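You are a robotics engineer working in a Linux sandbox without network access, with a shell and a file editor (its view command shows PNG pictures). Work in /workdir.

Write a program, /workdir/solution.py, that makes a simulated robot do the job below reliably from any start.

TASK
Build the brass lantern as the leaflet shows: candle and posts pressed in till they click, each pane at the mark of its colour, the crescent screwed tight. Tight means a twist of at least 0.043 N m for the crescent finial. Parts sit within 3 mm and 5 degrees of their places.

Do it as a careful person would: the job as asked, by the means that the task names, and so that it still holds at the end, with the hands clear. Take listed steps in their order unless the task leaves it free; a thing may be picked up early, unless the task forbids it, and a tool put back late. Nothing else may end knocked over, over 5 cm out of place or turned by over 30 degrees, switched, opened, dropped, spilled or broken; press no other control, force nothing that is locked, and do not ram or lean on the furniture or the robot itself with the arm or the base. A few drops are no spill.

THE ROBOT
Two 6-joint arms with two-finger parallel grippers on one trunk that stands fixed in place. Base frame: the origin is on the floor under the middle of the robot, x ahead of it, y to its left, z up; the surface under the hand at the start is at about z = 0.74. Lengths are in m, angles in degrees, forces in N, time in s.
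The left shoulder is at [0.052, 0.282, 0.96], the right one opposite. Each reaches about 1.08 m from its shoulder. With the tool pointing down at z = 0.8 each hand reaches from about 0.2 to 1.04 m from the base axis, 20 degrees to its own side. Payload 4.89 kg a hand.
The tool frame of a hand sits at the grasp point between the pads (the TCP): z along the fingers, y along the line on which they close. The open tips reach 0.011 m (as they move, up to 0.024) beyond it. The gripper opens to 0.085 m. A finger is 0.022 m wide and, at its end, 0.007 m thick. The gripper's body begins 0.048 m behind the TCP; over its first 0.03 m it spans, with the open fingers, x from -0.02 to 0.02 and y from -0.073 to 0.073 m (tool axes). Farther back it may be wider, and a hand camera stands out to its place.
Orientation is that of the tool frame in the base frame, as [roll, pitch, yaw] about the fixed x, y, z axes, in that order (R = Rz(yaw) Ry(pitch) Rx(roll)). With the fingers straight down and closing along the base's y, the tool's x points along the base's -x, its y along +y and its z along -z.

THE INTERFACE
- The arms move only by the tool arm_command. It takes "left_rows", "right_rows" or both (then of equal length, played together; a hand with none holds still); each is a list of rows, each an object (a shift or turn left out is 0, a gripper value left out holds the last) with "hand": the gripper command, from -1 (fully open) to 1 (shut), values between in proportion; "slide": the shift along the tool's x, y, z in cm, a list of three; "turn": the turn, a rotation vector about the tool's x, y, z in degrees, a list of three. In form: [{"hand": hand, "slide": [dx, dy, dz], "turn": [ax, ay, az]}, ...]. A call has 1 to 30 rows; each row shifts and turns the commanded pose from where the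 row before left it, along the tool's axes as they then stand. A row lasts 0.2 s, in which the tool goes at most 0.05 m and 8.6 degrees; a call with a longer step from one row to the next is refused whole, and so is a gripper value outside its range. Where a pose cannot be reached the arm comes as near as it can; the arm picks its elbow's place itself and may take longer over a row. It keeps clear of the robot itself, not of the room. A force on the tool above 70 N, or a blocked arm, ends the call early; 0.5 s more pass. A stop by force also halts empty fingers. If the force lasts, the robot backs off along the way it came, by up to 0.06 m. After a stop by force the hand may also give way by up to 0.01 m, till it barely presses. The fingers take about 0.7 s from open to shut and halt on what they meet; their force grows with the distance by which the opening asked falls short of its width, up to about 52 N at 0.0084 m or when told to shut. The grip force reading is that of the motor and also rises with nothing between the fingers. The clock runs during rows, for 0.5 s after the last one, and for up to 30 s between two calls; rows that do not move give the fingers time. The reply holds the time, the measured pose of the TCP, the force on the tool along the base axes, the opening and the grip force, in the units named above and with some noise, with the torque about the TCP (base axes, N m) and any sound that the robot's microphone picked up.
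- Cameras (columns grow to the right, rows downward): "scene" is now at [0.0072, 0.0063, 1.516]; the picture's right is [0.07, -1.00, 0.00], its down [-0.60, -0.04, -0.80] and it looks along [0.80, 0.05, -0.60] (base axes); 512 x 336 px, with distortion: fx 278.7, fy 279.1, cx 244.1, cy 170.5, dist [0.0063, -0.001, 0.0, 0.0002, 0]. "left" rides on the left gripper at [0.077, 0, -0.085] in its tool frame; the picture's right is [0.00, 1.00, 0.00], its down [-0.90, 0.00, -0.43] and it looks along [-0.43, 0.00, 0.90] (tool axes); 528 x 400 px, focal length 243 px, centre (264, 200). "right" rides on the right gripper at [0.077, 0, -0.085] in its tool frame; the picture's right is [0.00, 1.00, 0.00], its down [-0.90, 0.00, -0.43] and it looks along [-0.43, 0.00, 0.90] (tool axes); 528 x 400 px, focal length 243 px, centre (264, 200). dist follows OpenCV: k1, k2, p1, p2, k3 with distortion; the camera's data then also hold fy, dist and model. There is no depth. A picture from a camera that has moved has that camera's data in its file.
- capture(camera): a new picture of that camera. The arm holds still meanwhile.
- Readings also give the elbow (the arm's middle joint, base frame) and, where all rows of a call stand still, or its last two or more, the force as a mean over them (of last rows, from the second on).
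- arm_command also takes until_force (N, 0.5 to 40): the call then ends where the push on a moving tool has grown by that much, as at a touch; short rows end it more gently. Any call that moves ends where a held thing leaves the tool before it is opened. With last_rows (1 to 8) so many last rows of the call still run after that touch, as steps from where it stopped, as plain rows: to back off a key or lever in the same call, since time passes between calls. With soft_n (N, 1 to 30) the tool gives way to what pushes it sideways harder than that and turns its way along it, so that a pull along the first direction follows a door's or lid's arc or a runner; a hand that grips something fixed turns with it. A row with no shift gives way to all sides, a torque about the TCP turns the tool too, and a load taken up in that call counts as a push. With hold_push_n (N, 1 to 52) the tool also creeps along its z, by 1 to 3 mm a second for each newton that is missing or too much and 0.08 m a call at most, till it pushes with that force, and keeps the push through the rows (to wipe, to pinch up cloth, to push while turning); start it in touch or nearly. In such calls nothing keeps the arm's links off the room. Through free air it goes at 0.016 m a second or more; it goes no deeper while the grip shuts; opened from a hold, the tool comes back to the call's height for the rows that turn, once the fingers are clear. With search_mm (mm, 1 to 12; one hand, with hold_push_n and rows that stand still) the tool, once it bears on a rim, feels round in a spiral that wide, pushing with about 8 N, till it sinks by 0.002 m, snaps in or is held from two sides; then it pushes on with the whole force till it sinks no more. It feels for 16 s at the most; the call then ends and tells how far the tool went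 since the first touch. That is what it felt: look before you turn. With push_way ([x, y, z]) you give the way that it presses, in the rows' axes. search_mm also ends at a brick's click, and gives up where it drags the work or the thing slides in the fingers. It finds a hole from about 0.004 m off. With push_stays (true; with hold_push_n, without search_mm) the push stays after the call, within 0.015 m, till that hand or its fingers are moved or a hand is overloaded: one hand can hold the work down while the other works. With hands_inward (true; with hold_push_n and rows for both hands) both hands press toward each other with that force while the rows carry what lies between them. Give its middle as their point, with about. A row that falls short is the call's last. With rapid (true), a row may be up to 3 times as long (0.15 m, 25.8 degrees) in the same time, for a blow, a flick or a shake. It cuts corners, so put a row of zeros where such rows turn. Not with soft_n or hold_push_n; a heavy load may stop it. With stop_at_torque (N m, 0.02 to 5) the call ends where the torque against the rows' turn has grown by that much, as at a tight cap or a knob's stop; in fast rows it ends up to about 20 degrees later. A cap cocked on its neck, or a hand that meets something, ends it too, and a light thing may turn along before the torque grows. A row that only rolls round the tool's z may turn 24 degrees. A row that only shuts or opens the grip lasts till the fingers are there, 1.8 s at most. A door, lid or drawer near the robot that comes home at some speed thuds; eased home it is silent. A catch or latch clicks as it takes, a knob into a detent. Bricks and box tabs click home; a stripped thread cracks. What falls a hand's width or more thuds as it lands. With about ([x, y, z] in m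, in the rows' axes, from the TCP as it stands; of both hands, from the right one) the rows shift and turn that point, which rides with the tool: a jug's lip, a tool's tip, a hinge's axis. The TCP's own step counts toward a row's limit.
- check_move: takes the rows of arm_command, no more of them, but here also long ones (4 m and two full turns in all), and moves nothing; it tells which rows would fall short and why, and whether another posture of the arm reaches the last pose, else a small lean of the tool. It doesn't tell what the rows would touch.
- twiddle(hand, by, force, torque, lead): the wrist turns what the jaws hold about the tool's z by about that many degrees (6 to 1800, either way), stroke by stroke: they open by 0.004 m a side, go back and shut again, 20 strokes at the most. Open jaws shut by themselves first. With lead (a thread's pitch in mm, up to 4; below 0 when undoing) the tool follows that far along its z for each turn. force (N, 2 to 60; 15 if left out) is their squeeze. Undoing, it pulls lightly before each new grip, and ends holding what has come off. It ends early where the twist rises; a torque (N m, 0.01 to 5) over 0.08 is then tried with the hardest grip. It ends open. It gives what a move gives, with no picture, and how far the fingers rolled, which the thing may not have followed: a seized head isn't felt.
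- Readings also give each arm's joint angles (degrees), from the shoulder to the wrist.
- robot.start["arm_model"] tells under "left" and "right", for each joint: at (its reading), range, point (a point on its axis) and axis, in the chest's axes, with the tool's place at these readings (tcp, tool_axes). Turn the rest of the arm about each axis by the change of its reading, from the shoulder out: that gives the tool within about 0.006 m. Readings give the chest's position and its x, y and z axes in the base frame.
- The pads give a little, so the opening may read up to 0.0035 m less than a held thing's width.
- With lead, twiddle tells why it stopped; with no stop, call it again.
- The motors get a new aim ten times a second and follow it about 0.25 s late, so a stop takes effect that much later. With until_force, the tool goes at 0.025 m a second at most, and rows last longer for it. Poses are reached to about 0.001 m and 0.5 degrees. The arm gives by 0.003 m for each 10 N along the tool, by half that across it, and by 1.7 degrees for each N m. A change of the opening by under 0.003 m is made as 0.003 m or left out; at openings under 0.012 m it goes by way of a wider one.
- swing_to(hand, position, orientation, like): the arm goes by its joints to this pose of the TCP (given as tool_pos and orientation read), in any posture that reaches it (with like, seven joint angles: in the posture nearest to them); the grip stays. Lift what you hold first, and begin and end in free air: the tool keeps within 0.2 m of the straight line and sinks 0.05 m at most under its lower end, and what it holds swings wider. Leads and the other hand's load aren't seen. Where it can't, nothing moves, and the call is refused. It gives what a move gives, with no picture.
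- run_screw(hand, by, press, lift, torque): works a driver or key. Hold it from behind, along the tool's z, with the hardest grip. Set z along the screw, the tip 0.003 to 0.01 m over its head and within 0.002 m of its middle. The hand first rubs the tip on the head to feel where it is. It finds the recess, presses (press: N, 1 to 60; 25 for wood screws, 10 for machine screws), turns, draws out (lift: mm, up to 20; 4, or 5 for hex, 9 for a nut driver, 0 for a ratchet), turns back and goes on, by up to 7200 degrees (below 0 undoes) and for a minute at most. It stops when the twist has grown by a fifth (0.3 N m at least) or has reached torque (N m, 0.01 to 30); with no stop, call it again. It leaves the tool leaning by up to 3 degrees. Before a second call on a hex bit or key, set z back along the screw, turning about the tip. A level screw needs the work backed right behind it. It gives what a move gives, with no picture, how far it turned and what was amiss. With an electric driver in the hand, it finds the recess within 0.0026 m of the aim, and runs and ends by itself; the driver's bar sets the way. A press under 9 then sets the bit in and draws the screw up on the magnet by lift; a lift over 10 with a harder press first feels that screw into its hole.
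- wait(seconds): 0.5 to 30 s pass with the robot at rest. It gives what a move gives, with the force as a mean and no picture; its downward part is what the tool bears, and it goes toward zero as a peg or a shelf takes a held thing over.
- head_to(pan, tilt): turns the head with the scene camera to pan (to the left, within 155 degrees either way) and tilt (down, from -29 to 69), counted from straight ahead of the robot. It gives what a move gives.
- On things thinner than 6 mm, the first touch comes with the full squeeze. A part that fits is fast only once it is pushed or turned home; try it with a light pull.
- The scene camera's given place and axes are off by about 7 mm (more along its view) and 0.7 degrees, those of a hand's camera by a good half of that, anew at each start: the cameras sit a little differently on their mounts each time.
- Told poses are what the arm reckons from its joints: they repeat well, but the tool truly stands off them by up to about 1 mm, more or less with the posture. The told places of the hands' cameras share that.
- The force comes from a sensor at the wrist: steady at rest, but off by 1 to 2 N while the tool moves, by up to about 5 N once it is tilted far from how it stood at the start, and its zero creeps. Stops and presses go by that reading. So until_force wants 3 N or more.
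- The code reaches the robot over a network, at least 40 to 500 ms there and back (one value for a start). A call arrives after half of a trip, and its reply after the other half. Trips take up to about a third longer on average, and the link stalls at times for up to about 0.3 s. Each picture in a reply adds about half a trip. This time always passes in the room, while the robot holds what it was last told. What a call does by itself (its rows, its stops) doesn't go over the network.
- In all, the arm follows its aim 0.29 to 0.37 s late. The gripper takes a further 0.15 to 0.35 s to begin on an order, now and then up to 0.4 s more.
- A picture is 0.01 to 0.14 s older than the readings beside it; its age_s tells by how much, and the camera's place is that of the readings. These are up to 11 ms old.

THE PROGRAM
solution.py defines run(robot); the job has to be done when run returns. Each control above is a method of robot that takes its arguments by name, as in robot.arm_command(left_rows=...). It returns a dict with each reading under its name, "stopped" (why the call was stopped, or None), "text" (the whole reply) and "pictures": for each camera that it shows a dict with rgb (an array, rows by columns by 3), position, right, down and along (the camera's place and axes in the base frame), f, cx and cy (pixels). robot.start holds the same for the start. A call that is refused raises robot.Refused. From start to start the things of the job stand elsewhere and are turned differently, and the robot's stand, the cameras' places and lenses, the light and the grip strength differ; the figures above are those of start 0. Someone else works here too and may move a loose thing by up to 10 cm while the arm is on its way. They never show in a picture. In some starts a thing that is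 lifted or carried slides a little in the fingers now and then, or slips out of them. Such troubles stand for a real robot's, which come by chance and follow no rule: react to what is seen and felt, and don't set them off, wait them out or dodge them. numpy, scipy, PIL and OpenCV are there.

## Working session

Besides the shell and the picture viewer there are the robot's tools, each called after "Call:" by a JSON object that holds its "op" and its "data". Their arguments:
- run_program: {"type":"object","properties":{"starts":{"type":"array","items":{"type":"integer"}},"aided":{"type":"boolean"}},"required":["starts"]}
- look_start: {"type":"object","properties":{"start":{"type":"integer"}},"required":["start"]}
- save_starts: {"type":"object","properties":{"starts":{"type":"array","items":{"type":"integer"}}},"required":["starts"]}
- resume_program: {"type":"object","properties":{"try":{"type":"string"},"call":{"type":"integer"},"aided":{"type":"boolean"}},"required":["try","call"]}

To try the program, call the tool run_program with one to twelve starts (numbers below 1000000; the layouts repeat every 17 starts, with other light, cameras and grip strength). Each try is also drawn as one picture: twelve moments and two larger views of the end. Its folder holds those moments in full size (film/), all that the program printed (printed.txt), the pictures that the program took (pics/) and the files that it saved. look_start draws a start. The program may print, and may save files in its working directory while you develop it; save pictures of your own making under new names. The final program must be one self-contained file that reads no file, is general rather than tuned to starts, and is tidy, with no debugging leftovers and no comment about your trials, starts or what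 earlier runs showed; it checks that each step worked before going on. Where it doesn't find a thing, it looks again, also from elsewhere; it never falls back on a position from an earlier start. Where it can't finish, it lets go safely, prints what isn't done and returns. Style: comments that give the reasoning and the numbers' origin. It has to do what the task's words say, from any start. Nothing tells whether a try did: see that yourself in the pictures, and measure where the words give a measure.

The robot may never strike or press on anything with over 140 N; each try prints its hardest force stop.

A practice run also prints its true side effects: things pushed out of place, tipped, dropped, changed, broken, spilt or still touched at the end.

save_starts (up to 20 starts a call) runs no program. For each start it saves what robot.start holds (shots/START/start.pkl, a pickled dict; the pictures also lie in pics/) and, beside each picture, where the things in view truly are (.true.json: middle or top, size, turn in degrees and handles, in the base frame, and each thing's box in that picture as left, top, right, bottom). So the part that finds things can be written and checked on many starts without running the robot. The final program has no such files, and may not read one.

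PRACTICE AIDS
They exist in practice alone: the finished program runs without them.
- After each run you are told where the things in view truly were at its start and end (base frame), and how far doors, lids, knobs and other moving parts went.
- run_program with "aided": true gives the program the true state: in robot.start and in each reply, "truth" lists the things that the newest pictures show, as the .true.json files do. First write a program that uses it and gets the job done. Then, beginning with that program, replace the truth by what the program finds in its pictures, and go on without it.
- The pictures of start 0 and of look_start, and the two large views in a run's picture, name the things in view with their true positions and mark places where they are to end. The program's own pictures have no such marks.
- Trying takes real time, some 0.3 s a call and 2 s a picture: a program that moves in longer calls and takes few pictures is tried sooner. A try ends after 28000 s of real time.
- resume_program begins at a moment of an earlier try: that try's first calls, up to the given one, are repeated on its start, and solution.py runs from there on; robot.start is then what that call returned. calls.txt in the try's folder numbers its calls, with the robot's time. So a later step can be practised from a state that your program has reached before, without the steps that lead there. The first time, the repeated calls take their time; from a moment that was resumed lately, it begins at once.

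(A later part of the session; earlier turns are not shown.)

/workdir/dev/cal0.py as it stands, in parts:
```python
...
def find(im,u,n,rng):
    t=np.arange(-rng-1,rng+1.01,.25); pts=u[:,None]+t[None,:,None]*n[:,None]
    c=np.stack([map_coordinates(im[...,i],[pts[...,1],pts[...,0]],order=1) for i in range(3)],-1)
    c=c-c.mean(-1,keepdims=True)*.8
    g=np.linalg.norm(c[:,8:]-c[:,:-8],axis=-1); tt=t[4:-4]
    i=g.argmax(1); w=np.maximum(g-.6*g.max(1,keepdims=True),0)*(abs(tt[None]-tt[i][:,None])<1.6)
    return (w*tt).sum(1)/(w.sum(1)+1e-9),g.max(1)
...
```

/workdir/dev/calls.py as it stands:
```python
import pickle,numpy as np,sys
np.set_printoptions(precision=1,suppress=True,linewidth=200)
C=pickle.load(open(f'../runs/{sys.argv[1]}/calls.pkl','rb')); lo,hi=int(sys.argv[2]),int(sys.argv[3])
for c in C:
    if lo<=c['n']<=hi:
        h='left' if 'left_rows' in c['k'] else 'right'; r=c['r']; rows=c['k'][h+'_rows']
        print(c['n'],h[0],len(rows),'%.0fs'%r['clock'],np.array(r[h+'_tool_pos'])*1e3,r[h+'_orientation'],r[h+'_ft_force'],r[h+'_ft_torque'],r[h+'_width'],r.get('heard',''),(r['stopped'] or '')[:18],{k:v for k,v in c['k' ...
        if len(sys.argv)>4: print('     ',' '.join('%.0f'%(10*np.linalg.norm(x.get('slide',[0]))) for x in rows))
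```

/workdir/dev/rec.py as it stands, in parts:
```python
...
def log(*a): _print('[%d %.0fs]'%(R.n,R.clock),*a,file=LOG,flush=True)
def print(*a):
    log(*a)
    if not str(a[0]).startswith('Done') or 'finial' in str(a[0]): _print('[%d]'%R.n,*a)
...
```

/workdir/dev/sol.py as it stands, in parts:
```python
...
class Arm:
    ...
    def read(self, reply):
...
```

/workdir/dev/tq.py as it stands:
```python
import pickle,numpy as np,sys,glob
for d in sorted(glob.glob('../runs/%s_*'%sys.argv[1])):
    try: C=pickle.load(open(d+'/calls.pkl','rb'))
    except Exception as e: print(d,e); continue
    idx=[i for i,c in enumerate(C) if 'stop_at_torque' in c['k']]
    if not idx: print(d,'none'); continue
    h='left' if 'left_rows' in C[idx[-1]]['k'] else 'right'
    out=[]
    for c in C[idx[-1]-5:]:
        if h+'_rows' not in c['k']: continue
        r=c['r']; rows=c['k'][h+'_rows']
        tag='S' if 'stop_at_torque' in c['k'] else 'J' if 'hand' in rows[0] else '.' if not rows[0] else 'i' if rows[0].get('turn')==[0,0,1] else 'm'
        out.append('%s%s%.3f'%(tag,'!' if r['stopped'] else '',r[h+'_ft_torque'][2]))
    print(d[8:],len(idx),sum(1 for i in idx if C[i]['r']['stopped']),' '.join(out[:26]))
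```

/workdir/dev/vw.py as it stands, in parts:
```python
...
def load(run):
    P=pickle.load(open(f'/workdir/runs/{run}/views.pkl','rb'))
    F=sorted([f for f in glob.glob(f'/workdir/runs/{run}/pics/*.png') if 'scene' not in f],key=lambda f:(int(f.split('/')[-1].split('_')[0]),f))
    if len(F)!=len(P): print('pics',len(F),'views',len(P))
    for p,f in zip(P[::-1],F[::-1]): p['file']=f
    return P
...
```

Call:
{"op": "run_program", "data": {"starts": [209,211,216,126,92,106,108,110], "aided": true}}

```text
start 209: the program ran to its end; ended at 1509 s after 710 calls; force stops 0; side effects: none; picture: runs/034_start209/film.png
truly, at the start (base frame, m): lantern base middle [0.885, -0.07, 0.754], turned -90.0 degrees; red pane middle [0.778, -0.311, 0.798], turned -93.0 degrees; green pane middle [0.835, -0.445, 0.798], turned -93.0 degrees; blue pane middle [0.774, -0.376, 0.798], turned -93.0 degrees; red pane middle [0.838, -0.38, 0.798], turned -93.0 degrees; green pane middle [0.771, -0.441, 0.798], turned -93.0 degrees; blue pane middle [0.841, -0.315, 0.798], turned -93.0 degrees; lantern crown middle [1.017, 0.232, 0.747], turned -12.0 degrees; lantern dome middle [0.946, -0.403, 0.781], turned 149.0 degrees; battery candle middle [0.873, 0.065, 0.758], turned 50.0 degrees; lantern post middle [0.82, 0.323, 0.806], turned -107.0 degrees; lantern post middle [0.804, 0.27, 0.806], turned -107.0 degrees; lantern post middle [0.788, 0.218, 0.806], turned -107.0 degrees; lantern post middle [0.874, 0.306, 0.806], turned -107.0 degrees; lantern post middle [0.858, 0.254, 0.806], turned -107.0 degrees; lantern post middle [0.841, 0.201, 0.806], turned -107.0 degrees
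truly, at the end (base frame, m): lantern base middle [0.725, -0.027, 0.754], turned -95.0 degrees; red pane middle [0.702, 0.021, 0.802], turned -155.0 degrees; red pane middle [0.746, -0.072, 0.802], turned 25.0 degrees; green pane middle [0.675, -0.023, 0.802], turned -95.0 degrees; blue pane middle [0.697, -0.068, 0.802], turned -35.0 degrees; lantern crown middle [0.725, -0.026, 0.855], turned -96.0 degrees; lantern dome middle [0.725, -0.026, 0.896], turned 142.0 degrees; lantern post middle [0.773, -0.06, 0.811], turned -137.0 degrees; lantern post middle [0.673, -0.051, 0.811], turned -95.0 degrees; lantern post middle [0.72, -0.084, 0.811], turned -96.0 degrees; lantern post middle [0.731, 0.031, 0.811], turned -125.0 degrees; lantern post middle [0.678, 0.007, 0.811], turned -125.0 degrees; crescent finial middle [0.725, -0.026, 0.952], turned -69.0 degrees; grooved block middle [0.806, -0.378, 0.753], turned -93.0 degrees; drilled block middle [0.831, 0.262, 0.752], turned -107.0 degrees
[501] Trying again: the crown slipped out of the left hand.
[584] Trying again: the finial slipped out of the right hand.
[708] Done: finial.

start 211: the program ran to its end; ended at 1347 s after 684 calls; force stops 0; side effects: none; picture: runs/034_start211/film.png
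truly, at the start (base frame, m): lantern base middle [0.913, -0.179, 0.754], turned -145.0 degrees; red pane middle [0.847, -0.369, 0.798], turned -90.0 degrees; green pane middle [0.912, -0.498, 0.798], turned -90.0 degrees; blue pane middle [0.848, -0.434, 0.798], turned -90.0 degrees; red pane middle [0.912, -0.433, 0.798], turned -90.0 degrees; green pane middle [0.848, -0.499, 0.798], turned -90.0 degrees; blue pane middle [0.911, -0.368, 0.798], turned -90.0 degrees; lantern crown middle [1.005, 0.018, 0.747], turned -90.0 degrees; lantern dome middle [0.734, -0.165, 0.781], turned -165.0 degrees; battery candle middle [0.897, 0.077, 0.758], turned -75.0 degrees; lantern post middle [0.73, 0.108, 0.806], turned -94.0 degrees; lantern post middle [0.727, 0.053, 0.806], turned -94.0 degrees; lantern post middle [0.724, -0.002, 0.806], turned -94.0 degrees; lantern post middle [0.786, 0.104, 0.806], turned -94.0 degrees; lantern post middle [0.783, 0.049, 0.806], turned -94.0 degrees; lantern post middle [0.779, -0.006, 0.806], turned -94.0 degrees
truly, at the end (base frame, m): lantern base middle [0.681, -0.151, 0.754], turned -146.0 degrees; blue pane middle [0.631, -0.155, 0.802], turned -86.0 degrees; red pane middle [0.66, -0.196, 0.802], turned -25.0 degrees; green pane middle [0.652, -0.107, 0.802], turned -146.0 degrees; lantern crown middle [0.681, -0.15, 0.855], turned -86.0 degrees; lantern dome middle [0.681, -0.15, 0.896], turned -148.0 degrees; lantern post middle [0.633, -0.183, 0.811], turned -115.0 degrees; lantern post middle [0.685, -0.208, 0.811], turned -116.0 degrees; lantern post middle [0.676, -0.093, 0.811], turned -116.0 degrees; lantern post middle [0.729, -0.118, 0.811], turned -116.0 degrees; lantern post middle [0.629, -0.125, 0.811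], turned -120.0 degrees; crescent finial middle [0.681, -0.15, 0.952], turned -88.0 degrees; grooved block middle [0.88, -0.433, 0.753], turned -90.0 degrees; drilled block middle [0.755, 0.051, 0.752], turned -94.0 degrees
[682] Done: finial.

start 216: the program ran to its end; ended at 1714 s after 766 calls; force stops 0; side effects: none; picture: runs/034_start216/film.png
truly, at the start (base frame, m): lantern base middle [0.885, -0.02, 0.754], turned -90.0 degrees; red pane middle [0.846, -0.174, 0.798], turned -109.0 degrees; green pane middle [0.865, -0.318, 0.798], turned -109.0 degrees; blue pane middle [0.825, -0.235, 0.798], turned -109.0 degrees; red pane middle [0.886, -0.256, 0.798], turned -109.0 degrees; green pane middle [0.804, -0.297, 0.798], turned -109.0 degrees; blue pane middle [0.907, -0.195, 0.798], turned -109.0 degrees; lantern crown middle [1.013, 0.113, 0.747], turned -93.0 degrees; lantern dome middle [1.027, -0.193, 0.781], turned 3.0 degrees; battery candle middle [0.756, 0.118, 0.758], turned -16.0 degrees; lantern post middle [0.907, 0.364, 0.806], turned -100.0 degrees; lantern post middle [0.897, 0.31, 0.806], turned -100.0 degrees; lantern post middle [0.888, 0.256, 0.806], turned -100.0 degrees; lantern post middle [0.962, 0.354, 0.806], turned -100.0 degrees; lantern post middle [0.953, 0.3, 0.806], turned -100.0 degrees; lantern post middle [0.943, 0.246, 0.806], turned -100.0 degrees
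truly, at the end (base frame, m): lantern base middle [0.639, -0.129, 0.754], turned -90.0 degrees; red pane middle [0.614, -0.086, 0.802], turned 30.0 degrees; blue pane middle [0.614, -0.173, 0.802], turned 150.0 degrees; red pane middle [0.664, -0.173, 0.802], turned -150.0 degrees; green pane middle [0.586, -0.128, 0.802], turned -90.0 degrees; lantern crown middle [0.639, -0.129, 0.855], turned -91.0 degrees; lantern dome middle [0.639, -0.129, 0.896], turned 27.0 degrees; lantern post middle [0.589, -0.1, 0.811], turned -153.0 degrees; lantern post middle [0.638, -0.187, 0.811], turned -163.0 degrees; lantern post middle [0.588, -0.158, 0.811], turned 73.0 degrees; lantern post middle [0.639, -0.071, 0.811], turned -121.0 degrees; lantern post middle [0.689, -0.159, 0.811], turned -120.0 degrees; crescent finial middle [0.639, -0.129, 0.952], turned -63.0 degrees; grooved block middle [0.856, -0.246, 0.753], turned -109.0 degrees
[121] Trying again: the post slipped out of the left hand.
[536] Trying again: the crown slipped out of the left hand.
[550] Trying again: the crown isn't where it was.
[597] Trying again: the dome slipped out of the right hand.
[640] Trying again: the finial isn't where it was.
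[764] Done: finial.

start 126: the program ran to its end; ended at 1536 s after 701 calls; force stops 0; side effects: none; picture: runs/034_start126/film.png
truly, at the start (base frame, m): lantern base middle [0.913, -0.179, 0.754], turned -145.0 degrees; red pane middle [0.847, -0.369, 0.798], turned -90.0 degrees; green pane middle [0.912, -0.498, 0.798], turned -90.0 degrees; blue pane middle [0.848, -0.434, 0.798], turned -90.0 degrees; red pane middle [0.912, -0.433, 0.798], turned -90.0 degrees; green pane middle [0.848, -0.499, 0.798], turned -90.0 degrees; blue pane middle [0.911, -0.368, 0.798], turned -90.0 degrees; lantern crown middle [1.005, 0.018, 0.747], turned -90.0 degrees; lantern dome middle [0.734, -0.165, 0.781], turned -165.0 degrees; battery candle middle [0.897, 0.077, 0.758], turned -75.0 degrees; lantern post middle [0.73, 0.108, 0.806], turned -94.0 degrees; lantern post middle [0.727, 0.053, 0.806], turned -94.0 degrees; lantern post middle [0.724, -0.002, 0.806], turned -94.0 degrees; lantern post middle [0.786, 0.104, 0.806], turned -94.0 degrees; lantern post middle [0.783, 0.049, 0.806], turned -94.0 degrees; lantern post middle [0.779, -0.006, 0.806], turned -94.0 degrees
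truly, at the end (base frame, m): lantern base middle [0.68, -0.15, 0.754], turned -146.0 degrees; blue pane middle [0.63, -0.155, 0.802], turned -86.0 degrees; red pane middle [0.659, -0.196, 0.802], turned -26.0 degrees; green pane middle [0.653, -0.108, 0.802], turned -146.0 degrees; lantern crown middle [0.68, -0.151, 0.855], turned -87.0 degrees; lantern dome middle [0.68, -0.151, 0.896], turned -149.0 degrees; lantern post middle [0.632, -0.183, 0.811], turned -117.0 degrees; lantern post middle [0.684, -0.208, 0.811], turned -117.0 degrees; lantern post middle [0.676, -0.093, 0.811], turned -115.0 degrees; lantern post middle [0.628, -0.125, 0.811], turned -116.0 degrees; crescent finial middle [0.68, -0.151, 0.952], turned -89.0 degrees; grooved block middle [0.88, -0.433, 0.753], turned -90.0 degrees; drilled block middle [0.755, 0.051, 0.752], turned -94.0 degrees
[699] Done: finial.

start 92: the program ran to its end; ended at 1386 s after 683 calls; force stops 0; side effects: none; picture: runs/034_start92/film.png
truly, at the start (base frame, m): lantern base middle [0.913, -0.179, 0.754], turned -145.0 degrees; red pane middle [0.848, -0.368, 0.798], turned -90.0 degrees; green pane middle [0.912, -0.498, 0.798], turned -90.0 degrees; blue pane middle [0.848, -0.433, 0.798], turned -90.0 degrees; red pane middle [0.912, -0.433, 0.798], turned -90.0 degrees; green pane middle [0.848, -0.498, 0.798], turned -90.0 degrees; blue pane middle [0.912, -0.368, 0.798], turned -90.0 degrees; lantern crown middle [1.005, 0.018, 0.747], turned -90.0 degrees; lantern dome middle [0.734, -0.165, 0.781], turned -165.0 degrees; battery candle middle [0.897, 0.077, 0.758], turned -75.0 degrees; lantern post middle [0.73, 0.108, 0.806], turned -94.0 degrees; lantern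 post middle [0.727, 0.053, 0.806], turned -94.0 degrees; lantern post middle [0.724, -0.002, 0.806], turned -94.0 degrees; lantern post middle [0.786, 0.104, 0.806], turned -94.0 degrees; lantern post middle [0.783, 0.049, 0.806], turned -94.0 degrees; lantern post middle [0.779, -0.005, 0.806], turned -94.0 degrees
truly, at the end (base frame, m): lantern base middle [0.68, -0.15, 0.754], turned -150.0 degrees; blue pane middle [0.63, -0.149, 0.802], turned -90.0 degrees; red pane middle [0.656, -0.193, 0.802], turned -30.0 degrees; green pane middle [0.654, -0.104, 0.802], turned -150.0 degrees; lantern crown middle [0.68, -0.15, 0.855], turned -91.0 degrees; lantern dome middle [0.68, -0.15, 0.896], turned -153.0 degrees; battery candle middle [0.68, -0.15, 0.784], turned 90.0 degrees; lantern post middle [0.63, -0.179, 0.811], turned -90.0 degrees; lantern post middle [0.68, -0.208, 0.811], turned -91.0 degrees; lantern post middle [0.681, -0.092, 0.811], turned -120.0 degrees; lantern post middle [0.63, -0.121, 0.811], turned -121.0 degrees; crescent finial middle [0.68, -0.15, 0.952], turned -63.0 degrees; grooved block middle [0.88, -0.433, 0.753], turned -90.0 degrees; drilled block middle [0.755, 0.051, 0.752], turned -94.0 degrees
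[681] Done: finial.

start 106: the program ran to its end; ended at 1265 s after 636 calls; force stops 0; side effects: none; picture: runs/034_start106/film.png
truly, at the start (base frame, m): lantern base middle [0.761, -0.079, 0.754], turned -72.0 degrees; red pane middle [0.769, -0.248, 0.798], turned -79.0 degrees; green pane middle [0.857, -0.362, 0.798], turned -79.0 degrees; blue pane middle [0.782, -0.311, 0.798], turned -79.0 degrees; red pane middle [0.845, -0.299, 0.798], turned -79.0 degrees; green pane middle [0.795, -0.375, 0.798], turned -79.0 degrees; blue pane middle [0.832, -0.235, 0.798], turned -79.0 degrees; lantern crown middle [0.952, 0.185, 0.747], turned -101.0 degrees; lantern dome middle [0.98, -0.07, 0.781], turned -46.0 degrees; battery candle middle [0.789, 0.114, 0.758], turned -165.0 degrees; lantern post middle [0.73, 0.296, 0.806], turned -67.0 degrees; lantern post middle [0.751, 0.245, 0.806], turned -67.0 degrees; lantern post middle [0.772, 0.194, 0.806], turned -67.0 degrees; lantern post middle [0.782, 0.317, 0.806], turned -67.0 degrees; lantern post middle [0.803, 0.267, 0.806], turned -67.0 degrees; lantern post middle [0.824, 0.216, 0.806], turned -67.0 degrees
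truly, at the end (base frame, m): lantern base middle [0.703, -0.024, 0.754], turned -72.0 degrees; red pane middle [0.665, 0.009, 0.802], turned -132.0 degrees; green pane middle [0.857, -0.362, 0.798], turned -79.0 degrees; blue pane middle [0.771, -0.255, 0.768], turned 9.0 degrees; red pane middle [0.844, -0.299, 0.798], turned -79.0 degrees; green pane middle [0.795, -0.375, 0.798], turned -79.0 degrees; blue pane middle [0.832, -0.235, 0.798], turned -79.0 degrees; lantern crown middle [0.952, 0.185, 0.747], turned -101.0 degrees; lantern dome middle [0.98, -0.07, 0.781], turned -46.0 degrees; battery candle middle [0.703, -0.024, 0.784], turned 107.0 degrees; lantern post middle [0.664, -0.067, 0.811], turned -101.0 degrees; lantern post middle [0.72, -0.079, 0.811], turned -102.0 degrees; lantern post middle [0.646, -0.012, 0.811], turned -71.0 degrees; lantern post middle [0.759, -0.036, 0.811], turned -101.0 degrees; lantern post middle [0.685, 0.031, 0.811], turned -102.0 degrees; lantern post middle [0.741, 0.019, 0.811], turned -53.0 degrees
[355] Trying again: the pane slipped out of the right hand.
[377] Trying again: the pane had to be drawn into the open.
[398] Trying again: the pane had to be drawn into the open.
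[419] Trying again: the pane had to be drawn into the open.
[444] Trying again: the pane had to be drawn into the open.
[465] Trying again: the pane had to be drawn into the open.
[486] Trying again: the pane had to be drawn into the open.
[507] Trying again: the pane had to be drawn into the open.
[531] Trying again: the pane had to be drawn into the open.
[551] Trying again: the pane had to be drawn into the open.
[572] Trying again: the pane had to be drawn into the open.
[593] Trying again: the pane had to be drawn into the open.
[614] Trying again: the pane had to be drawn into the open.
[635] Giving up: the pane had to be drawn into the open. Not done: panes, crown, dome, finial.

start 108: the program ran to its end; ended at 1374 s after 720 calls; force stops 0; side effects: none; picture: runs/034_start108/film.png
truly, at the start (base frame, m): lantern base middle [0.847, -0.048, 0.754], turned -178.0 degrees; red pane middle [0.778, -0.257, 0.798], turned -114.0 degrees; green pane middle [0.783, -0.402, 0.798], turned -114.0 degrees; blue pane middle [0.751, -0.317, 0.798], turned -114.0 degrees; red pane middle [0.81, -0.343, 0.798], turned -114.0 degrees; green pane middle [0.725, -0.376, 0.798], turned -114.0 degrees; blue pane middle [0.837, -0.284, 0.798], turned -114.0 degrees; lantern crown middle [0.981, 0.14, 0.747], turned -79.0 degrees; lantern dome middle [0.985, -0.341, 0.781], turned -98.0 degrees; battery candle middle [0.753, 0.128, 0.758], turned -2.0 degrees; lantern post middle [0.724, 0.329, 0.806], turned -73.0 degrees; lantern post middle [0.74, 0.276, 0.806], turned -73.0 degrees; lantern post middle [0.756, 0.223, 0.806], turned -73.0 degrees; lantern post middle [0.777, 0.345, 0.806], turned -73.0 degrees; lantern post middle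 [0.793, 0.292, 0.806], turned -73.0 degrees; lantern post middle [0.81, 0.24, 0.806], turned -73.0 degrees
truly, at the end (base frame, m): lantern base middle [0.787, -0.003, 0.754], turned -178.0 degrees; green pane middle [0.789, -0.053, 0.802], turned -179.0 degrees; blue pane middle [0.743, 0.02, 0.802], turned -118.0 degrees; red pane middle [0.745, -0.03, 0.802], turned -58.0 degrees; green pane middle [0.786, 0.047, 0.802], turned -178.0 degrees; lantern crown middle [0.787, -0.003, 0.855], turned -59.0 degrees; lantern dome middle [0.787, -0.003, 0.896], turned -61.0 degrees; lantern post middle [0.76, -0.054, 0.811], turned -88.0 degrees; lantern post middle [0.729, -0.005, 0.811], turned -87.0 degrees; lantern post middle [0.815, 0.048, 0.811], turned -85.0 degrees; lantern post middle [0.757, 0.046, 0.811], turned -87.0 degrees; crescent finial middle [0.787, -0.003, 0.952], turned -62.0 degrees; drilled block middle [0.767, 0.284, 0.752], turned -73.0 degrees; grooved block middle [0.781, -0.33, 0.753], turned -114.0 degrees
[416] Trying again: the pane didn't go in.
[718] Done: finial.

start 110: the program ran to its end; ended at 1359 s after 691 calls; force stops 0; side effects: none; picture: runs/034_start110/film.png
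truly, at the start (base frame, m): lantern base middle [0.882, -0.037, 0.754], turned 102.0 degrees; red pane middle [0.782, -0.187, 0.798], turned -98.0 degrees; green pane middle [0.828, -0.324, 0.798], turned -98.0 degrees; blue pane middle [0.773, -0.251, 0.798], turned -98.0 degrees; red pane middle [0.837, -0.26, 0.798], turned -98.0 degrees; green pane middle [0.765, -0.316, 0.798], turned -98.0 degrees; blue pane middle [0.845, -0.195, 0.798], turned -98.0 degrees; lantern crown middle [1.019, 0.245, 0.747], turned -62.0 degrees; lantern dome middle [0.983, -0.313, 0.781], turned 118.0 degrees; battery candle middle [0.77, 0.147, 0.758], turned -74.0 degrees; lantern post middle [0.744, 0.339, 0.806], turned -57.0 degrees; lantern post middle [0.774, 0.293, 0.806], turned -57.0 degrees; lantern post middle [0.804, 0.247, 0.806], turned -57.0 degrees; lantern post middle [0.791, 0.369, 0.806], turned -57.0 degrees; lantern post middle [0.821, 0.323, 0.806], turned -57.0 degrees; lantern post middle [0.851, 0.278, 0.806], turned -57.0 degrees
truly, at the end (base frame, m): lantern base middle [0.765, -0.003, 0.754], turned 100.0 degrees; red pane middle [0.734, 0.034, 0.802], turned -140.0 degrees; green pane middle [0.714, -0.011, 0.802], turned -80.0 degrees; blue pane middle [0.749, -0.05, 0.802], turned 161.0 degrees; lantern crown middle [0.765, -0.003, 0.855], turned -81.0 degrees; lantern dome middle [0.765, -0.003, 0.896], turned 97.0 degrees; battery candle middle [0.765, -0.003, 0.784], turned -50.0 degrees; lantern post middle [0.776, -0.06, 0.811], turned -58.0 degrees; lantern post middle [0.721, -0.04, 0.811], turned -51.0 degrees; lantern post middle [0.711, 0.017, 0.811], turned -80.0 degrees; lantern post middle [0.755, 0.055, 0.811], turned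 -80.0 degrees; crescent finial middle [0.765, -0.003, 0.952], turned -53.0 degrees; drilled block middle [0.797, 0.308, 0.752], turned -57.0 degrees; grooved block middle [0.805, -0.255, 0.753], turned -98.0 degrees
[68] Trying again: the candle isn't where it was.
[542] Trying again: the dome slipped out of the right hand.
[689] Done: finial.
```

```bash
cd /workdir; cp -r src dev/src_v9; for d in runs/034_*; do echo "$d $(grep ' measure [TF]' $d/log.txt | tail -2 | head -1 | sed 's/\[\([0-9]*\) [0-9]*s\]/\1/; s/base \[[^]]*\]//; s/truth.*//; s/measure//' | cut -c1-75)"; grep ' thread' $d/log.txt; done | cut -c1-220; (cd dev; python tq.py 034 | cut -c1-200); sed -n '/slipped/,$p' runs/034_start106/log.txt | head -24 | cut -c1-260; grep -B6 slipped runs/034_start106/log.txt | cut -c1-200
```

```text
runs/034_start106 331   True rough [-0.   0.1 -3.9 -0.  -0.2  0.1]  138/0.84 142/0.86 141/0.8
runs/034_start108 641   True rough [ 0.7 -0.   0.3 -0.1 -1.  -0.1]  40/0.90 40/0.89 40/0.90 4
[655 1227s]  thread (-6.1 -3.9 -8.2|0.4) H(-6.2 -4.0 -8.2|4.1) (0.2 0.7 -10.0|-2.4) H(0.1 0.3 -10.1|3.1)
runs/034_start110 609   True rough [-0.2  0.1  0.3  0.1 -0.5  0. ]  40/0.85 40/0.85 41/0.79 4
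[625 1208s]  thread (-4.7 -4.3 -8.3|0.4) H(-4.7 -4.3 -8.3|3.3) (0.6 0.4 -10.3|0.6) H(0.7 0.3 -10.4|2.2)
runs/034_start126 615   True rough [ 0.5  0.1  0.3 -0.  -1.6 -0. ]  39/0.80 39/0.81 38/0.83 4
[631 1362s]  thread (-6.4 -0.7 -8.5|0.9) H(-6.4 -0.6 -8.5|3.0) (0.3 0.5 -11.2|0.7) H(0.2 0.7 -11.1|3.0)
runs/034_start209 628   True rough [ 1.4  0.  -0.  -0.1 -1.7 -0.1]  35/0.83 33/0.83 35/0.83 4
[642 1344s]  thread (-6.2 -3.5 -6.7|2.0) H(-6.2 -3.5 -6.7|4.1) (-0.1 0.3 -9.6|1.5) H(-0.6 -0.0 -9.5|1.4)
runs/034_start211 600   True rough [ 0.9  0.   0.3  0.  -1.2 -0. ]  43/0.89 44/0.89 43/0.89 4
[615 1192s]  thread (-7.2 -0.0 -7.8|1.1) H(-7.2 -0.0 -7.8|3.1) (0.1 0.1 -10.2|0.7) H(-0.1 -0.1 -10.4|3.2)
runs/034_start216 682   True rough [ 1.4 -0.   0.7  0.  -1.7 -0. ]  38/0.80 38/0.84 36/0.85 4
[698 1546s]  thread (-6.4 -3.9 -7.9|0.3) H(-6.4 -3.9 -7.9|1.8) (-0.4 0.1 -10.3|0.5) H(-0.5 -0.4 -10.4|2.6)
runs/034_start92 602   True rough [ 0.7 -0.1  0.6 -0.1 -1.3 -0. ]  40/0.82 38/0.84 40/0.83 5
[617 1230s]  thread (-5.7 -3.7 -8.5|1.4) H(-5.7 -3.7 -8.5|1.7) (0.1 -0.1 -10.7|1.5) H(-0.0 -0.1 -10.7|1.6)
../runs/034_start106 none
034_start108 13 1 S0.040 J0.030 m0.040 m0.050 J0.030 S!0.020 i0.150 J0.030 J0.050 m0.030 m0.020
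034_start110 13 1 S0.010 J-0.020 m0.000 m0.000 J-0.010 S!-0.040 i0.040 i0.290 J-0.010 J-0.030 m-0.020 m-0.010
034_start126 13 1 S0.070 J0.060 m0.040 m0.050 J0.040 S!0.030 i0.070 i0.070 i0.090 i0.070 i0.130 i0.250 J0.050 J0.050 m0.040 m0.040
034_start209 13 1 S-0.010 J-0.010 m-0.020 m-0.020 J-0.030 S!-0.050 i-0.010 i-0.010 i0.040 i0.150 J-0.030 J-0.020 m-0.020 m-0.020
034_start211 13 1 S-0.010 J-0.020 m-0.010 m-0.010 J-0.010 S!-0.010 i0.000 i0.040 i0.040 i0.080 i0.120 J-0.010 J-0.020 m-0.020 m-0.020
034_start216 13 1 S0.020 J0.010 m0.010 m0.020 J0.000 S!-0.030 i0.030 i0.040 i0.060 i0.160 J0.010 J0.010 m-0.010 m0.020
034_start92 13 1 S0.040 J0.030 m0.050 m0.050 J0.040 S!0.070 i0.080 i0.180 J0.030 J0.020 m0.030 m0.030
[355 632s] Trying again: the pane slipped out of the right hand.
[366 652s] search pane NOT FOUND [(174, 0.08), (173, 0.06), (71, 0.03)]
[366 652s] choose pane  [ 773.7 -251.3  770.8] axis [-0.21, 0.98, 0.02] [(162, 0.13), (157, 0.13), (127, 0.58), (128, 0.6), (150, 0.4), (143, 0.42), (141, 0.43), (136, 0.45), (153, 0.38), (151, 0.39)] truth (array([-3.7, -1.7, -2.8]), 90)
[372 663s] choose pane  [ 770.2 -253.2  768.9] axis [-0.21, 0.98, 0.01] [(261, 0.58), (262, 0.58)] truth (array([-0.2,  0.2, -0.9]), 90)
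[377 684s] Trying again: the pane had to be drawn into the open.
[387 698s] search pane NOT FOUND [(170, 0.08), (194, 0.03), (97, 0.05)]
[387 698s] choose pane  [ 770.3 -253.9  768.3] axis [-0.2, 0.98, 0.01] [(158, 0.49), (157, 0.49), (170, 0.48), (149, 0.48), (161, 0.33), (164, 0.34), (161, 0.28), (160, 0.35)] truth (array([ 0.7,  0.9, -0.3]), 90)
[393 710s] choose pane  [ 770.4 -253.4  769. ] axis [-0.2, 0.98, 0.0] [(264, 0.56), (264, 0.56)] truth (array([ 0.6,  0.4, -1. ]), 90)
[398 733s] Trying again: the pane had to be drawn into the open.
[408 748s] search pane NOT FOUND [(169, 0.09), (195, 0.04), (95, 0.04)]
[408 748s] choose pane  [ 774.7 -250.6  770.3] axis [-0.21, 0.98, 0.02] [(158, 0.48), (162, 0.47), (149, 0.43), (153, 0.49), (167, 0.27), (169, 0.26), (148, 0.5), (148, 0.49), (147, 0.4), (148, 0.38)] truth (array([-3.7, -2.4, -2.3]), 90)
[414 760s] choose pane  [ 770.7 -253.1  769. ] axis [-0.2, 0.98, 0.0] [(265, 0.58), (263, 0.58)] truth (array([ 0.3,  0.1, -1. ]), 90)
[419 781s] Trying again: the pane had to be drawn into the open.
[429 796s] search pane NOT FOUND [(171, 0.08), (194, 0.04), (112, 0.06)]
[429 796s] choose pane  [ 775.9 -249.9  767.6] axis [-0.21, 0.98, 0.05] [(156, 0.48), (154, 0.48), (147, 0.48), (148, 0.49), (167, 0.24), (168, 0.25), (164, 0.29), (158, 0.31), (146, 0.5), (147, 0.49)] truth (array([-4.9, -3.1,  0.4]), 90)
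[438 812s] choose pane  [ 771.1 -252.7  768.4] axis [-0.2, 0.98, 0.0] [(371, 0.58), (369, 0.58)] truth (array([-0.1, -0.3, -0.4]), 90)
[444 838s] Trying again: the pane had to be drawn into the open.
[454 852s] search pane NOT FOUND [(170, 0.08), (195, 0.04), (114, 0.05)]
[454 852s] choose pane  [ 770.6 -253.8  768.3] axis [-0.19, 0.98, 0.01] [(157, 0.49), (156, 0.49), (163, 0.3), (162, 0.3), (167, 0.3), (165, 0.3), (180, 0.33), (164, 0.28), (168, 0.27), (167, 0.25)] truth (array([ 0.4,  0.8, -0.3]), 90)
[460 864s] choose pane  [ 770.2 -253.3  769.3] axis [-0.2, 0.98, 0.0] [(266, 0.56), (264, 0.56)] truth (array([ 0.8,  0.3, -1.3]), 90)
[465 884s] Trying again: the pane had to be drawn into the open.
[475 900s] search pane NOT FOUND [(165, 0.09), (194, 0.04), (99, 0.05)]
[475 900s] choose pane  [ 771.1 -254.   768.5] axis [-0.2, 0.98, 0.01] [(155, 0.51), (156, 0.48), (162, 0.3), (167, 0.32), (163, 0.27), (169, 0.26), (177, 0.34), (159, 0.33), (170, 0.37), (171, 0.39)] truth (array([-0.1,  1. , -0.5]), 90)
[481 911s] choose pane  [ 770.5 -253.4  769.1] axis [-0.2, 0.98, 0.0] [(265, 0.55), (263, 0.55)] truth (array([ 0.5,  0.4, -1.1]), 90)
[324 568s] pick pane right tilt 0 w 4.3 [] F [ 0.  -0.2 -0.7]
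[331 590s]  measure True rough [-0.   0.1 -3.9 -0.  -0.2  0.1] base [-0.3 -0.7 -0.1] 138/0.84 142/0.86 141/0.87 139/0.85 140/0.85 142/0.87 144/0.81 142/0.86 104/0.25 197/0.22 [('base', 1148, 0.71)] tr
[335 597s]  measure True fine [ 0.7 -0.1 -0.2 -0.  -0.1  0. ] base [ 0.  -0.1  0. ] 41/0.55 [('base', 957, 0.71)] truth (array([0.2, 0.4, 0.7]), 0)
[343 612s]  press (np.True_, False) start [0.6 0.5] (-0.2 -0.1 -0.5|-1 -0 4) (-0.2 0.0 -0.5|-1 -0 5)
[348 618s]  check pane [[('pane', 34, 0.89), ('base', 931, 0.72)]] truth (array([-0.4,  0.2,  0.2]), 0)
[355 632s] STOP stopped in row 8 (right hand): the held thing left the tool; the commanded pose is now the measured one
[355 632s] Trying again: the pane slipped out of the right hand.
```

```bash
cd /workdir/dev; export OMP_NUM_THREADS=1 OPENBLAS_NUM_THREADS=1; tail -8 vw.py; python vw.py 034_start106 357 361 367 371 388 392 -k 3 2>&1 | tail
```

```text
        if a.c and p['load'] and any(T[i].name==a.c for i in p['load'].values()): which=[T[i] for i in p['load'].values()]
        print(p['n'],p['h'])
        if a.c:
            c=v.project(which[0].middle[None])[0][0]; lo=(np.clip(c-a.r,0,np.array([528,400])-2*a.r)*a.s).astype(int)
            im=(cv2.resize(v.raw,None,fx=a.s,fy=a.s,interpolation=cv2.INTER_CUBIC) if a.raw else overlay(v,T,which,a.s)[::-1,::-1])[lo[1]:lo[1]+2*a.r*a.s,lo[0]:lo[0]+2*a.r*a.s][::-1,::-1]
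        else: im=cv2.resize(v.raw,None,fx=a.s,fy=a.s,interpolation=cv2.INTER_CUBIC)[::-1,::-1] if a.raw else overlay(v,T,None,a.s)
        ims.append(im)
    mont(ims,'/workdir/view/a.png',min(a.k,len(ims)),1)
360 right
360 right
366 right
370 right
387 right
391 right
```

View /workdir/view/a.png

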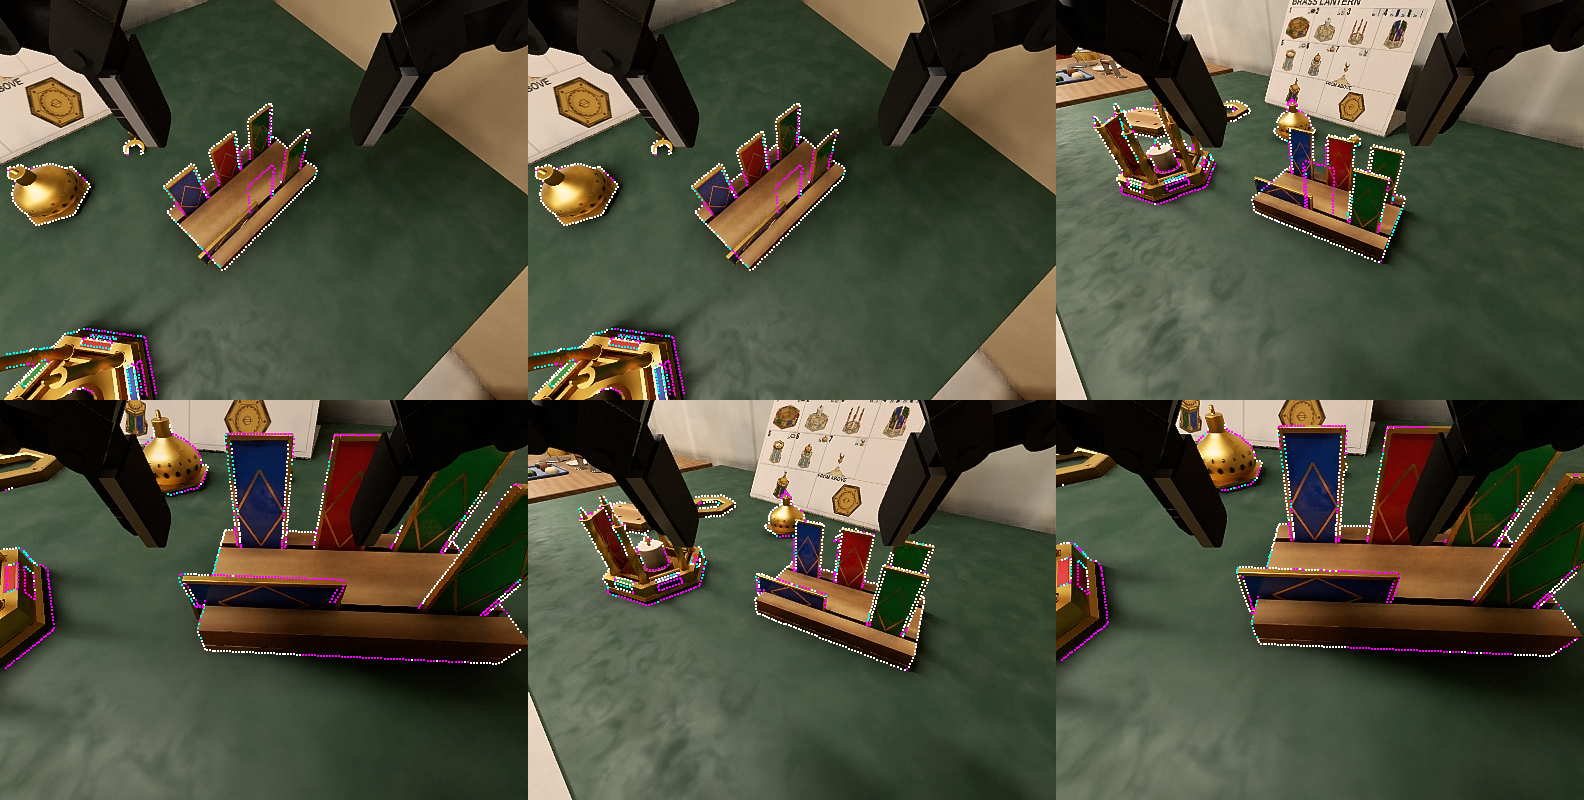

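```bash
cd /workdir/dev; python calls.py 034_start106 349 356 | cut -c1-220; python calls.py 034_start106 372 378 | cut -c1-260;  python calls.py 034_start106 394 398 | cut -c1-260
```

```text
349 r 15 622s [ 781.7 -312.3  900. ] [179.7, 0.1, -78.8] [-0.5, 0.1, 0.4] [-0.01, -0.06, 0.02] 0.0181   {}
351 r 1 624s [ 781.9 -311.9  889.2] [-179.9, -0.1, -78.6] [-0.5, -0.3, 0.3] [0.04, -0.08, 0.02] 0.0181   {}
352 r 8 626s [ 782.3 -311.8  849.7] [-179.9, -0.1, -78.4] [-0.1, -0.1, 0.0] [0.03, -0.03, 0.02] 0.0181   {'until_force': 4}
353 r 3 628s [ 782.4 -311.7  844.6] [-179.9, -0.1, -78.4] [-0.4, -0.6, -0.1] [0.11, -0.07, 0.02] 0.0181   {'until_force': 4}
354 r 1 629s [ 782.4 -311.7  844.5] [-179.9, -0.1, -78.9] [-0.4, -0.3, 0.1] [0.06, -0.06, 0.03] 0.0043   {}
355 r 8 632s [ 782.  -311.8  889.6] [-179.9, -0.1, -78.9] [-0.6, -0.4, -0.3] [0.06, -0.11, 0.01] 0.0  stopped in row 8 ( {}
356 l 15 636s [ 550.2  340.5 1020.4] [179.8, -0.1, 180.0] [0.2, 0.2, -0.3] [-0.04, 0.05, -0.01] 0.0853   {}
373 r 1 672s [ 754.  -267.4  834.5] [-179.9, 24.7, -139.8] [-0.5, 0.5, -0.2] [-0.04, -0.07, -0.01] 0.0   {}
374 r 8 674s [ 769.9 -254.   843.5] [179.9, 0.0, -160.2] [-0.7, -0.2, -0.2] [0.05, -0.13, 0.02] 0.0   {}
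375 r 11 677s [ 769.9 -253.6  812.7] [179.9, 0.0, -159.7] [-0.5, -0.2, 1.1] [0.03, -0.07, 0.01] 0.0  stopped in row 11  {'until_force': 4}
376 r 20 682s [ 673.7 -280.2  785.5] [179.9, 0.1, -159.7] [0.1, 0.2, 0.0] [0.0, 0.0, 0.02] 0.0   {'hold_push_n': 4, 'push_way': [5.421010862427522e-20, -0.0017453283658983231, 0.9999984769132878]}
377 r 7 684s [ 673.  -280.6  815.5] [179.9, 0.1, -159.7] [-0.2, 0.3, -0.6] [-0.02, -0.04, 0.01] 0.0   {}
378 r 7 686s [ 549.5 -339.8 1019.6] [180.0, 0.1, 179.9] [-0.2, 0.1, -0.4] [0.02, -0.04, 0.03] 0.0   {}
394 r 1 718s [ 750.4 -270.   831.7] [180.0, 25.0, -140.1] [-0.3, 0.6, -0.8] [-0.04, -0.09, -0.01] 0.0   {}
395 r 16 723s [ 770.1 -253.8  844.7] [179.9, 0.1, 140.3] [-1.0, -0.2, -0.3] [0.04, -0.15, 0.04] 0.0   {}
396 r 12 726s [ 770.  -253.7  812.7] [179.9, 0.1, 139.8] [-0.8, 0.2, 0.6] [0.01, -0.12, 0.03] 0.0  stopped in row 12  {'until_force': 4}
397 r 20 731s [ 673.2 -281.8  785. ] [179.9, 0.1, 139.8] [-0.2, 0.2, -0.4] [-0.01, -0.05, 0.03] 0.0   {'hold_push_n': 4, 'push_way': [0.0017453283658983084, -0.00174532570761188, 0.9999969538288949]}
398 r 6 733s [ 673.  -282.1  814.4] [179.9, 0.1, 139.8] [-0.7, -0.3, -0.6] [0.05, -0.11, 0.02] 0.0   {}
```

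```bash
cd /workdir/dev; ls; cat > slips.py <<'EOF'
import pickle,numpy as np,glob,re,sys
for d in sorted(glob.glob('../runs/0[23]*_*')):
    if int(d[8:11])<int(sys.argv[1]): continue
    try: C=pickle.load(open(d+'/calls.pkl','rb')); L=open(d+'/log.txt').read()
    except Exception: continue
    if 'DROP' in L: continue
    by={c['n']:i for i,c in enumerate(C)}
    for m in re.finditer(r'\[(\d+) \d+s\] Trying again: the (\w+) slipped out of the (\w+)',L):
        n,name,h=int(m[1]),m[2],m[3]; i=by[n]
        j=max(k for k in range(i) if h+'_rows' in C[k]['k'] and 'hand' in C[k]['k'][h+'_rows'][0])
        p0=np.array(C[j]['r'][h+'_tool_pos']); p=np.array(C[i]['r'][h+'_tool_pos'])
        after=L[m.end():]; ch=re.findall(r'(?:choose|search) %s +(\[[^]]*\])(?: axis (\[[^]]*\]))?'%name,after[:after.find('pick '+name)][:1500])
        print(d[8:].ljust(13),name.ljust(6),'call+%d'%(i-j),'rise %3.0f across %3.0f'%((p-p0)[2]*1e3,np.linalg.norm((p-p0)[:2])*1e3),'t %.0f'%(C[i]['r']['clock']-C[j]['r']['clock']),'at',(p*1e3).round().astype(int),'->',*(ch[-1] if ch else ''))
EOF
python slips.py 20
```

```text
build.py
cal0.py
cal_cam.npy
cal_mix.npy
cal_tcp.npy
calls.py
col.py
desc.py
dragtest.py
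drop.py
ed.py
exp_head.py
eyes15.pkl
fake.py
frec.py
job.pkl
kin.py
layouts
lib0.py
lib1.py
meas.pkl
mklay.py
mont.py
off.py
p1.py
p2.py
p3.py
p4.py
panecols.pkl
pk.py
plan.py
reachmap.py
rec.py
rect.py
regress.py
rp.py
sheet.py
sol.py
solution_v8.py
src_v1
src_v2
src_v3
src_v4
src_v5
src_v6
src_v7
src_v8
src_v9
st.py
st2.py
sv.py
t1.py
t10.py
t11.py
t12.py
t2.py
t20.py
t21.py
t22.py
t23.py
t24.py
t25.py
t26.py
t27.py
t28.py
t29.py
t3.py
t30.py
t31.py
t32.py
t33.py
t34.py
t35.py
t36.py
t37.py
t38.py
t39.py
t4.py
t40.py
t41.py
t42.py
t43.py
t44.py
t45.py
t5.py
t6.py
t7.py
t8.py
t9.py
t_watch.py
tq.py
truthw.py
vw.py
wt.py
x1.py
023_start36   post   call+2 rise  59 across 131 t 5 at [779 340 904] -> [799.5 323.8 746.8] 
023_start39   post   call+2 rise  64 across 366 t 7 at [815 -44 908] -> [815.8 -57.5 746.8] 
023_start43   pane   call+3 rise  57 across 137 t 9 at [ 671 -297  901] -> [ 687.4 -261.8  742.2] 
023_start43   pane   call+3 rise 152 across 420 t 12 at [676 144 916] -> [597.8 382.9 742.2] 
024_start57   pane   call+2 rise  30 across   8 t 8 at [ 805 -337  875] -> [ 811.8 -341.9  798.5] 
024_start57   pane   call+2 rise  38 across 265 t 12 at [ 654 -133  883] -> [ 673.4 -127.3  742.3] [0.78, -0.62, 0.0]
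024_start57   pane   call+4 rise  -3 across 134 t 17 at [ 762 -102  871] -> [ 757.7 -109.9  742.3] [1.0, -0.07, -0.0]
024_start57   pane   call+2 rise  58 across  57 t 18 at [ 800 -110  821] -> [ 796.8 -117.3  742.3] [0.6, -0.8, -0.0]
024_start63   pane   call+3 rise  40 across 269 t 15 at [ 651 -115  885] -> [ 657.2 -104.6  759.5] [-0.46, -0.81, -0.38]
024_start67   pane   call+2 rise  32 across  91 t 8 at [ 795 -251  876] -> [ 804.9 -352.5  761.1] [0.0, -1.0, -0.0]
027_start89   base   call+2 rise  18 across  76 t 3 at [706 -28 792] -> [732.2 -47.4 754. ] 
027_start96   post   call+2 rise  38 across 280 t 8 at [778 186 883] -> [686.  286.4 746.8] [-0.87, -0.49, -0.0]
027_start96   post   call+2 rise  35 across  91 t 10 at [634 239 800] -> [659.2 212.7 746.8] [-0.7, -0.71, 0.0]
027_start97   post   call+3 rise  39 across 566 t 17 at [ 538 -187  883] -> [ 533.3 -220.2  746.8] [-0.1, -1.0, -0.0]
028_start102  finial call+2 rise  60 across 265 t 12 at [851 -50 825] -> [ 775.  -102.2  749. ] [-0.31, 0.93, -0.21]
028_start102  finial call+2 rise  47 across 134 t 6 at [856 -10 812] -> [835.1 -39.8 746.7] [-0.39, 0.89, -0.22]
028_start98   dome   call+1 rise  25 across   0 t 2 at [ 987 -138  850] ->
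028_start99   base   call+1 rise  24 across   0 t 2 at [863 -60 798] ->
029_start133  post   call+2 rise  36 across 287 t 12 at [654  47 880] -> [654.6  50.6 746.8] [-0.41, -0.91, -0.0]
029_start133  pane   call+3 rise  32 across 189 t 15 at [ 837 -167  876] -> [ 851.4 -215.5  742.3] [0.82, -0.57, 0.0]
029_start135  post   call+2 rise  30 across 303 t 10 at [585  82 875] -> [580.5  64.3 746.8] [-0.63, -0.78, -0.0]
029_start135  pane   call+2 rise  32 across 192 t 8 at [ 693 -134  877] -> [ 738.4 -227.7  742.3] [0.51, -0.86, 0.0]
034_start106  pane   call+1 rise  45 across   0 t 2 at [ 782 -312  890] -> [ 770.7 -253.1  769. ] [-0.2, 0.98, 0.0]
034_start110  dome   call+3 rise  30 across  77 t 12 at [ 979 -235  854] -> [ 983.6 -317.5  781.5] [0.0, -0.0, 1.0]
034_start209  crown  call+1 rise  30 across   0 t 2 at [969 222 797] ->
034_start209  finial call+2 rise  42 across  61 t 5 at [ 859 -188  807] -> [ 849.4 -175.2  746. ] [0.11, 0.96, -0.25]
034_start216  post   call+3 rise  41 across 567 t 17 at [ 535 -187  886] -> [ 525.  -232.3  746.6] [-0.17, -0.99, 0.0]
034_start216  crown  call+1 rise  28 across   0 t 2 at [980  78 796] -> [966.6  83.2 747. ] [0.0, 0.0, 1.0]
034_start216  dome   call+3 rise  40 across 224 t 13 at [889 -15 865] -> [920.7 -53.3 781.5] [-0.0, -0.0, 1.0]
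```

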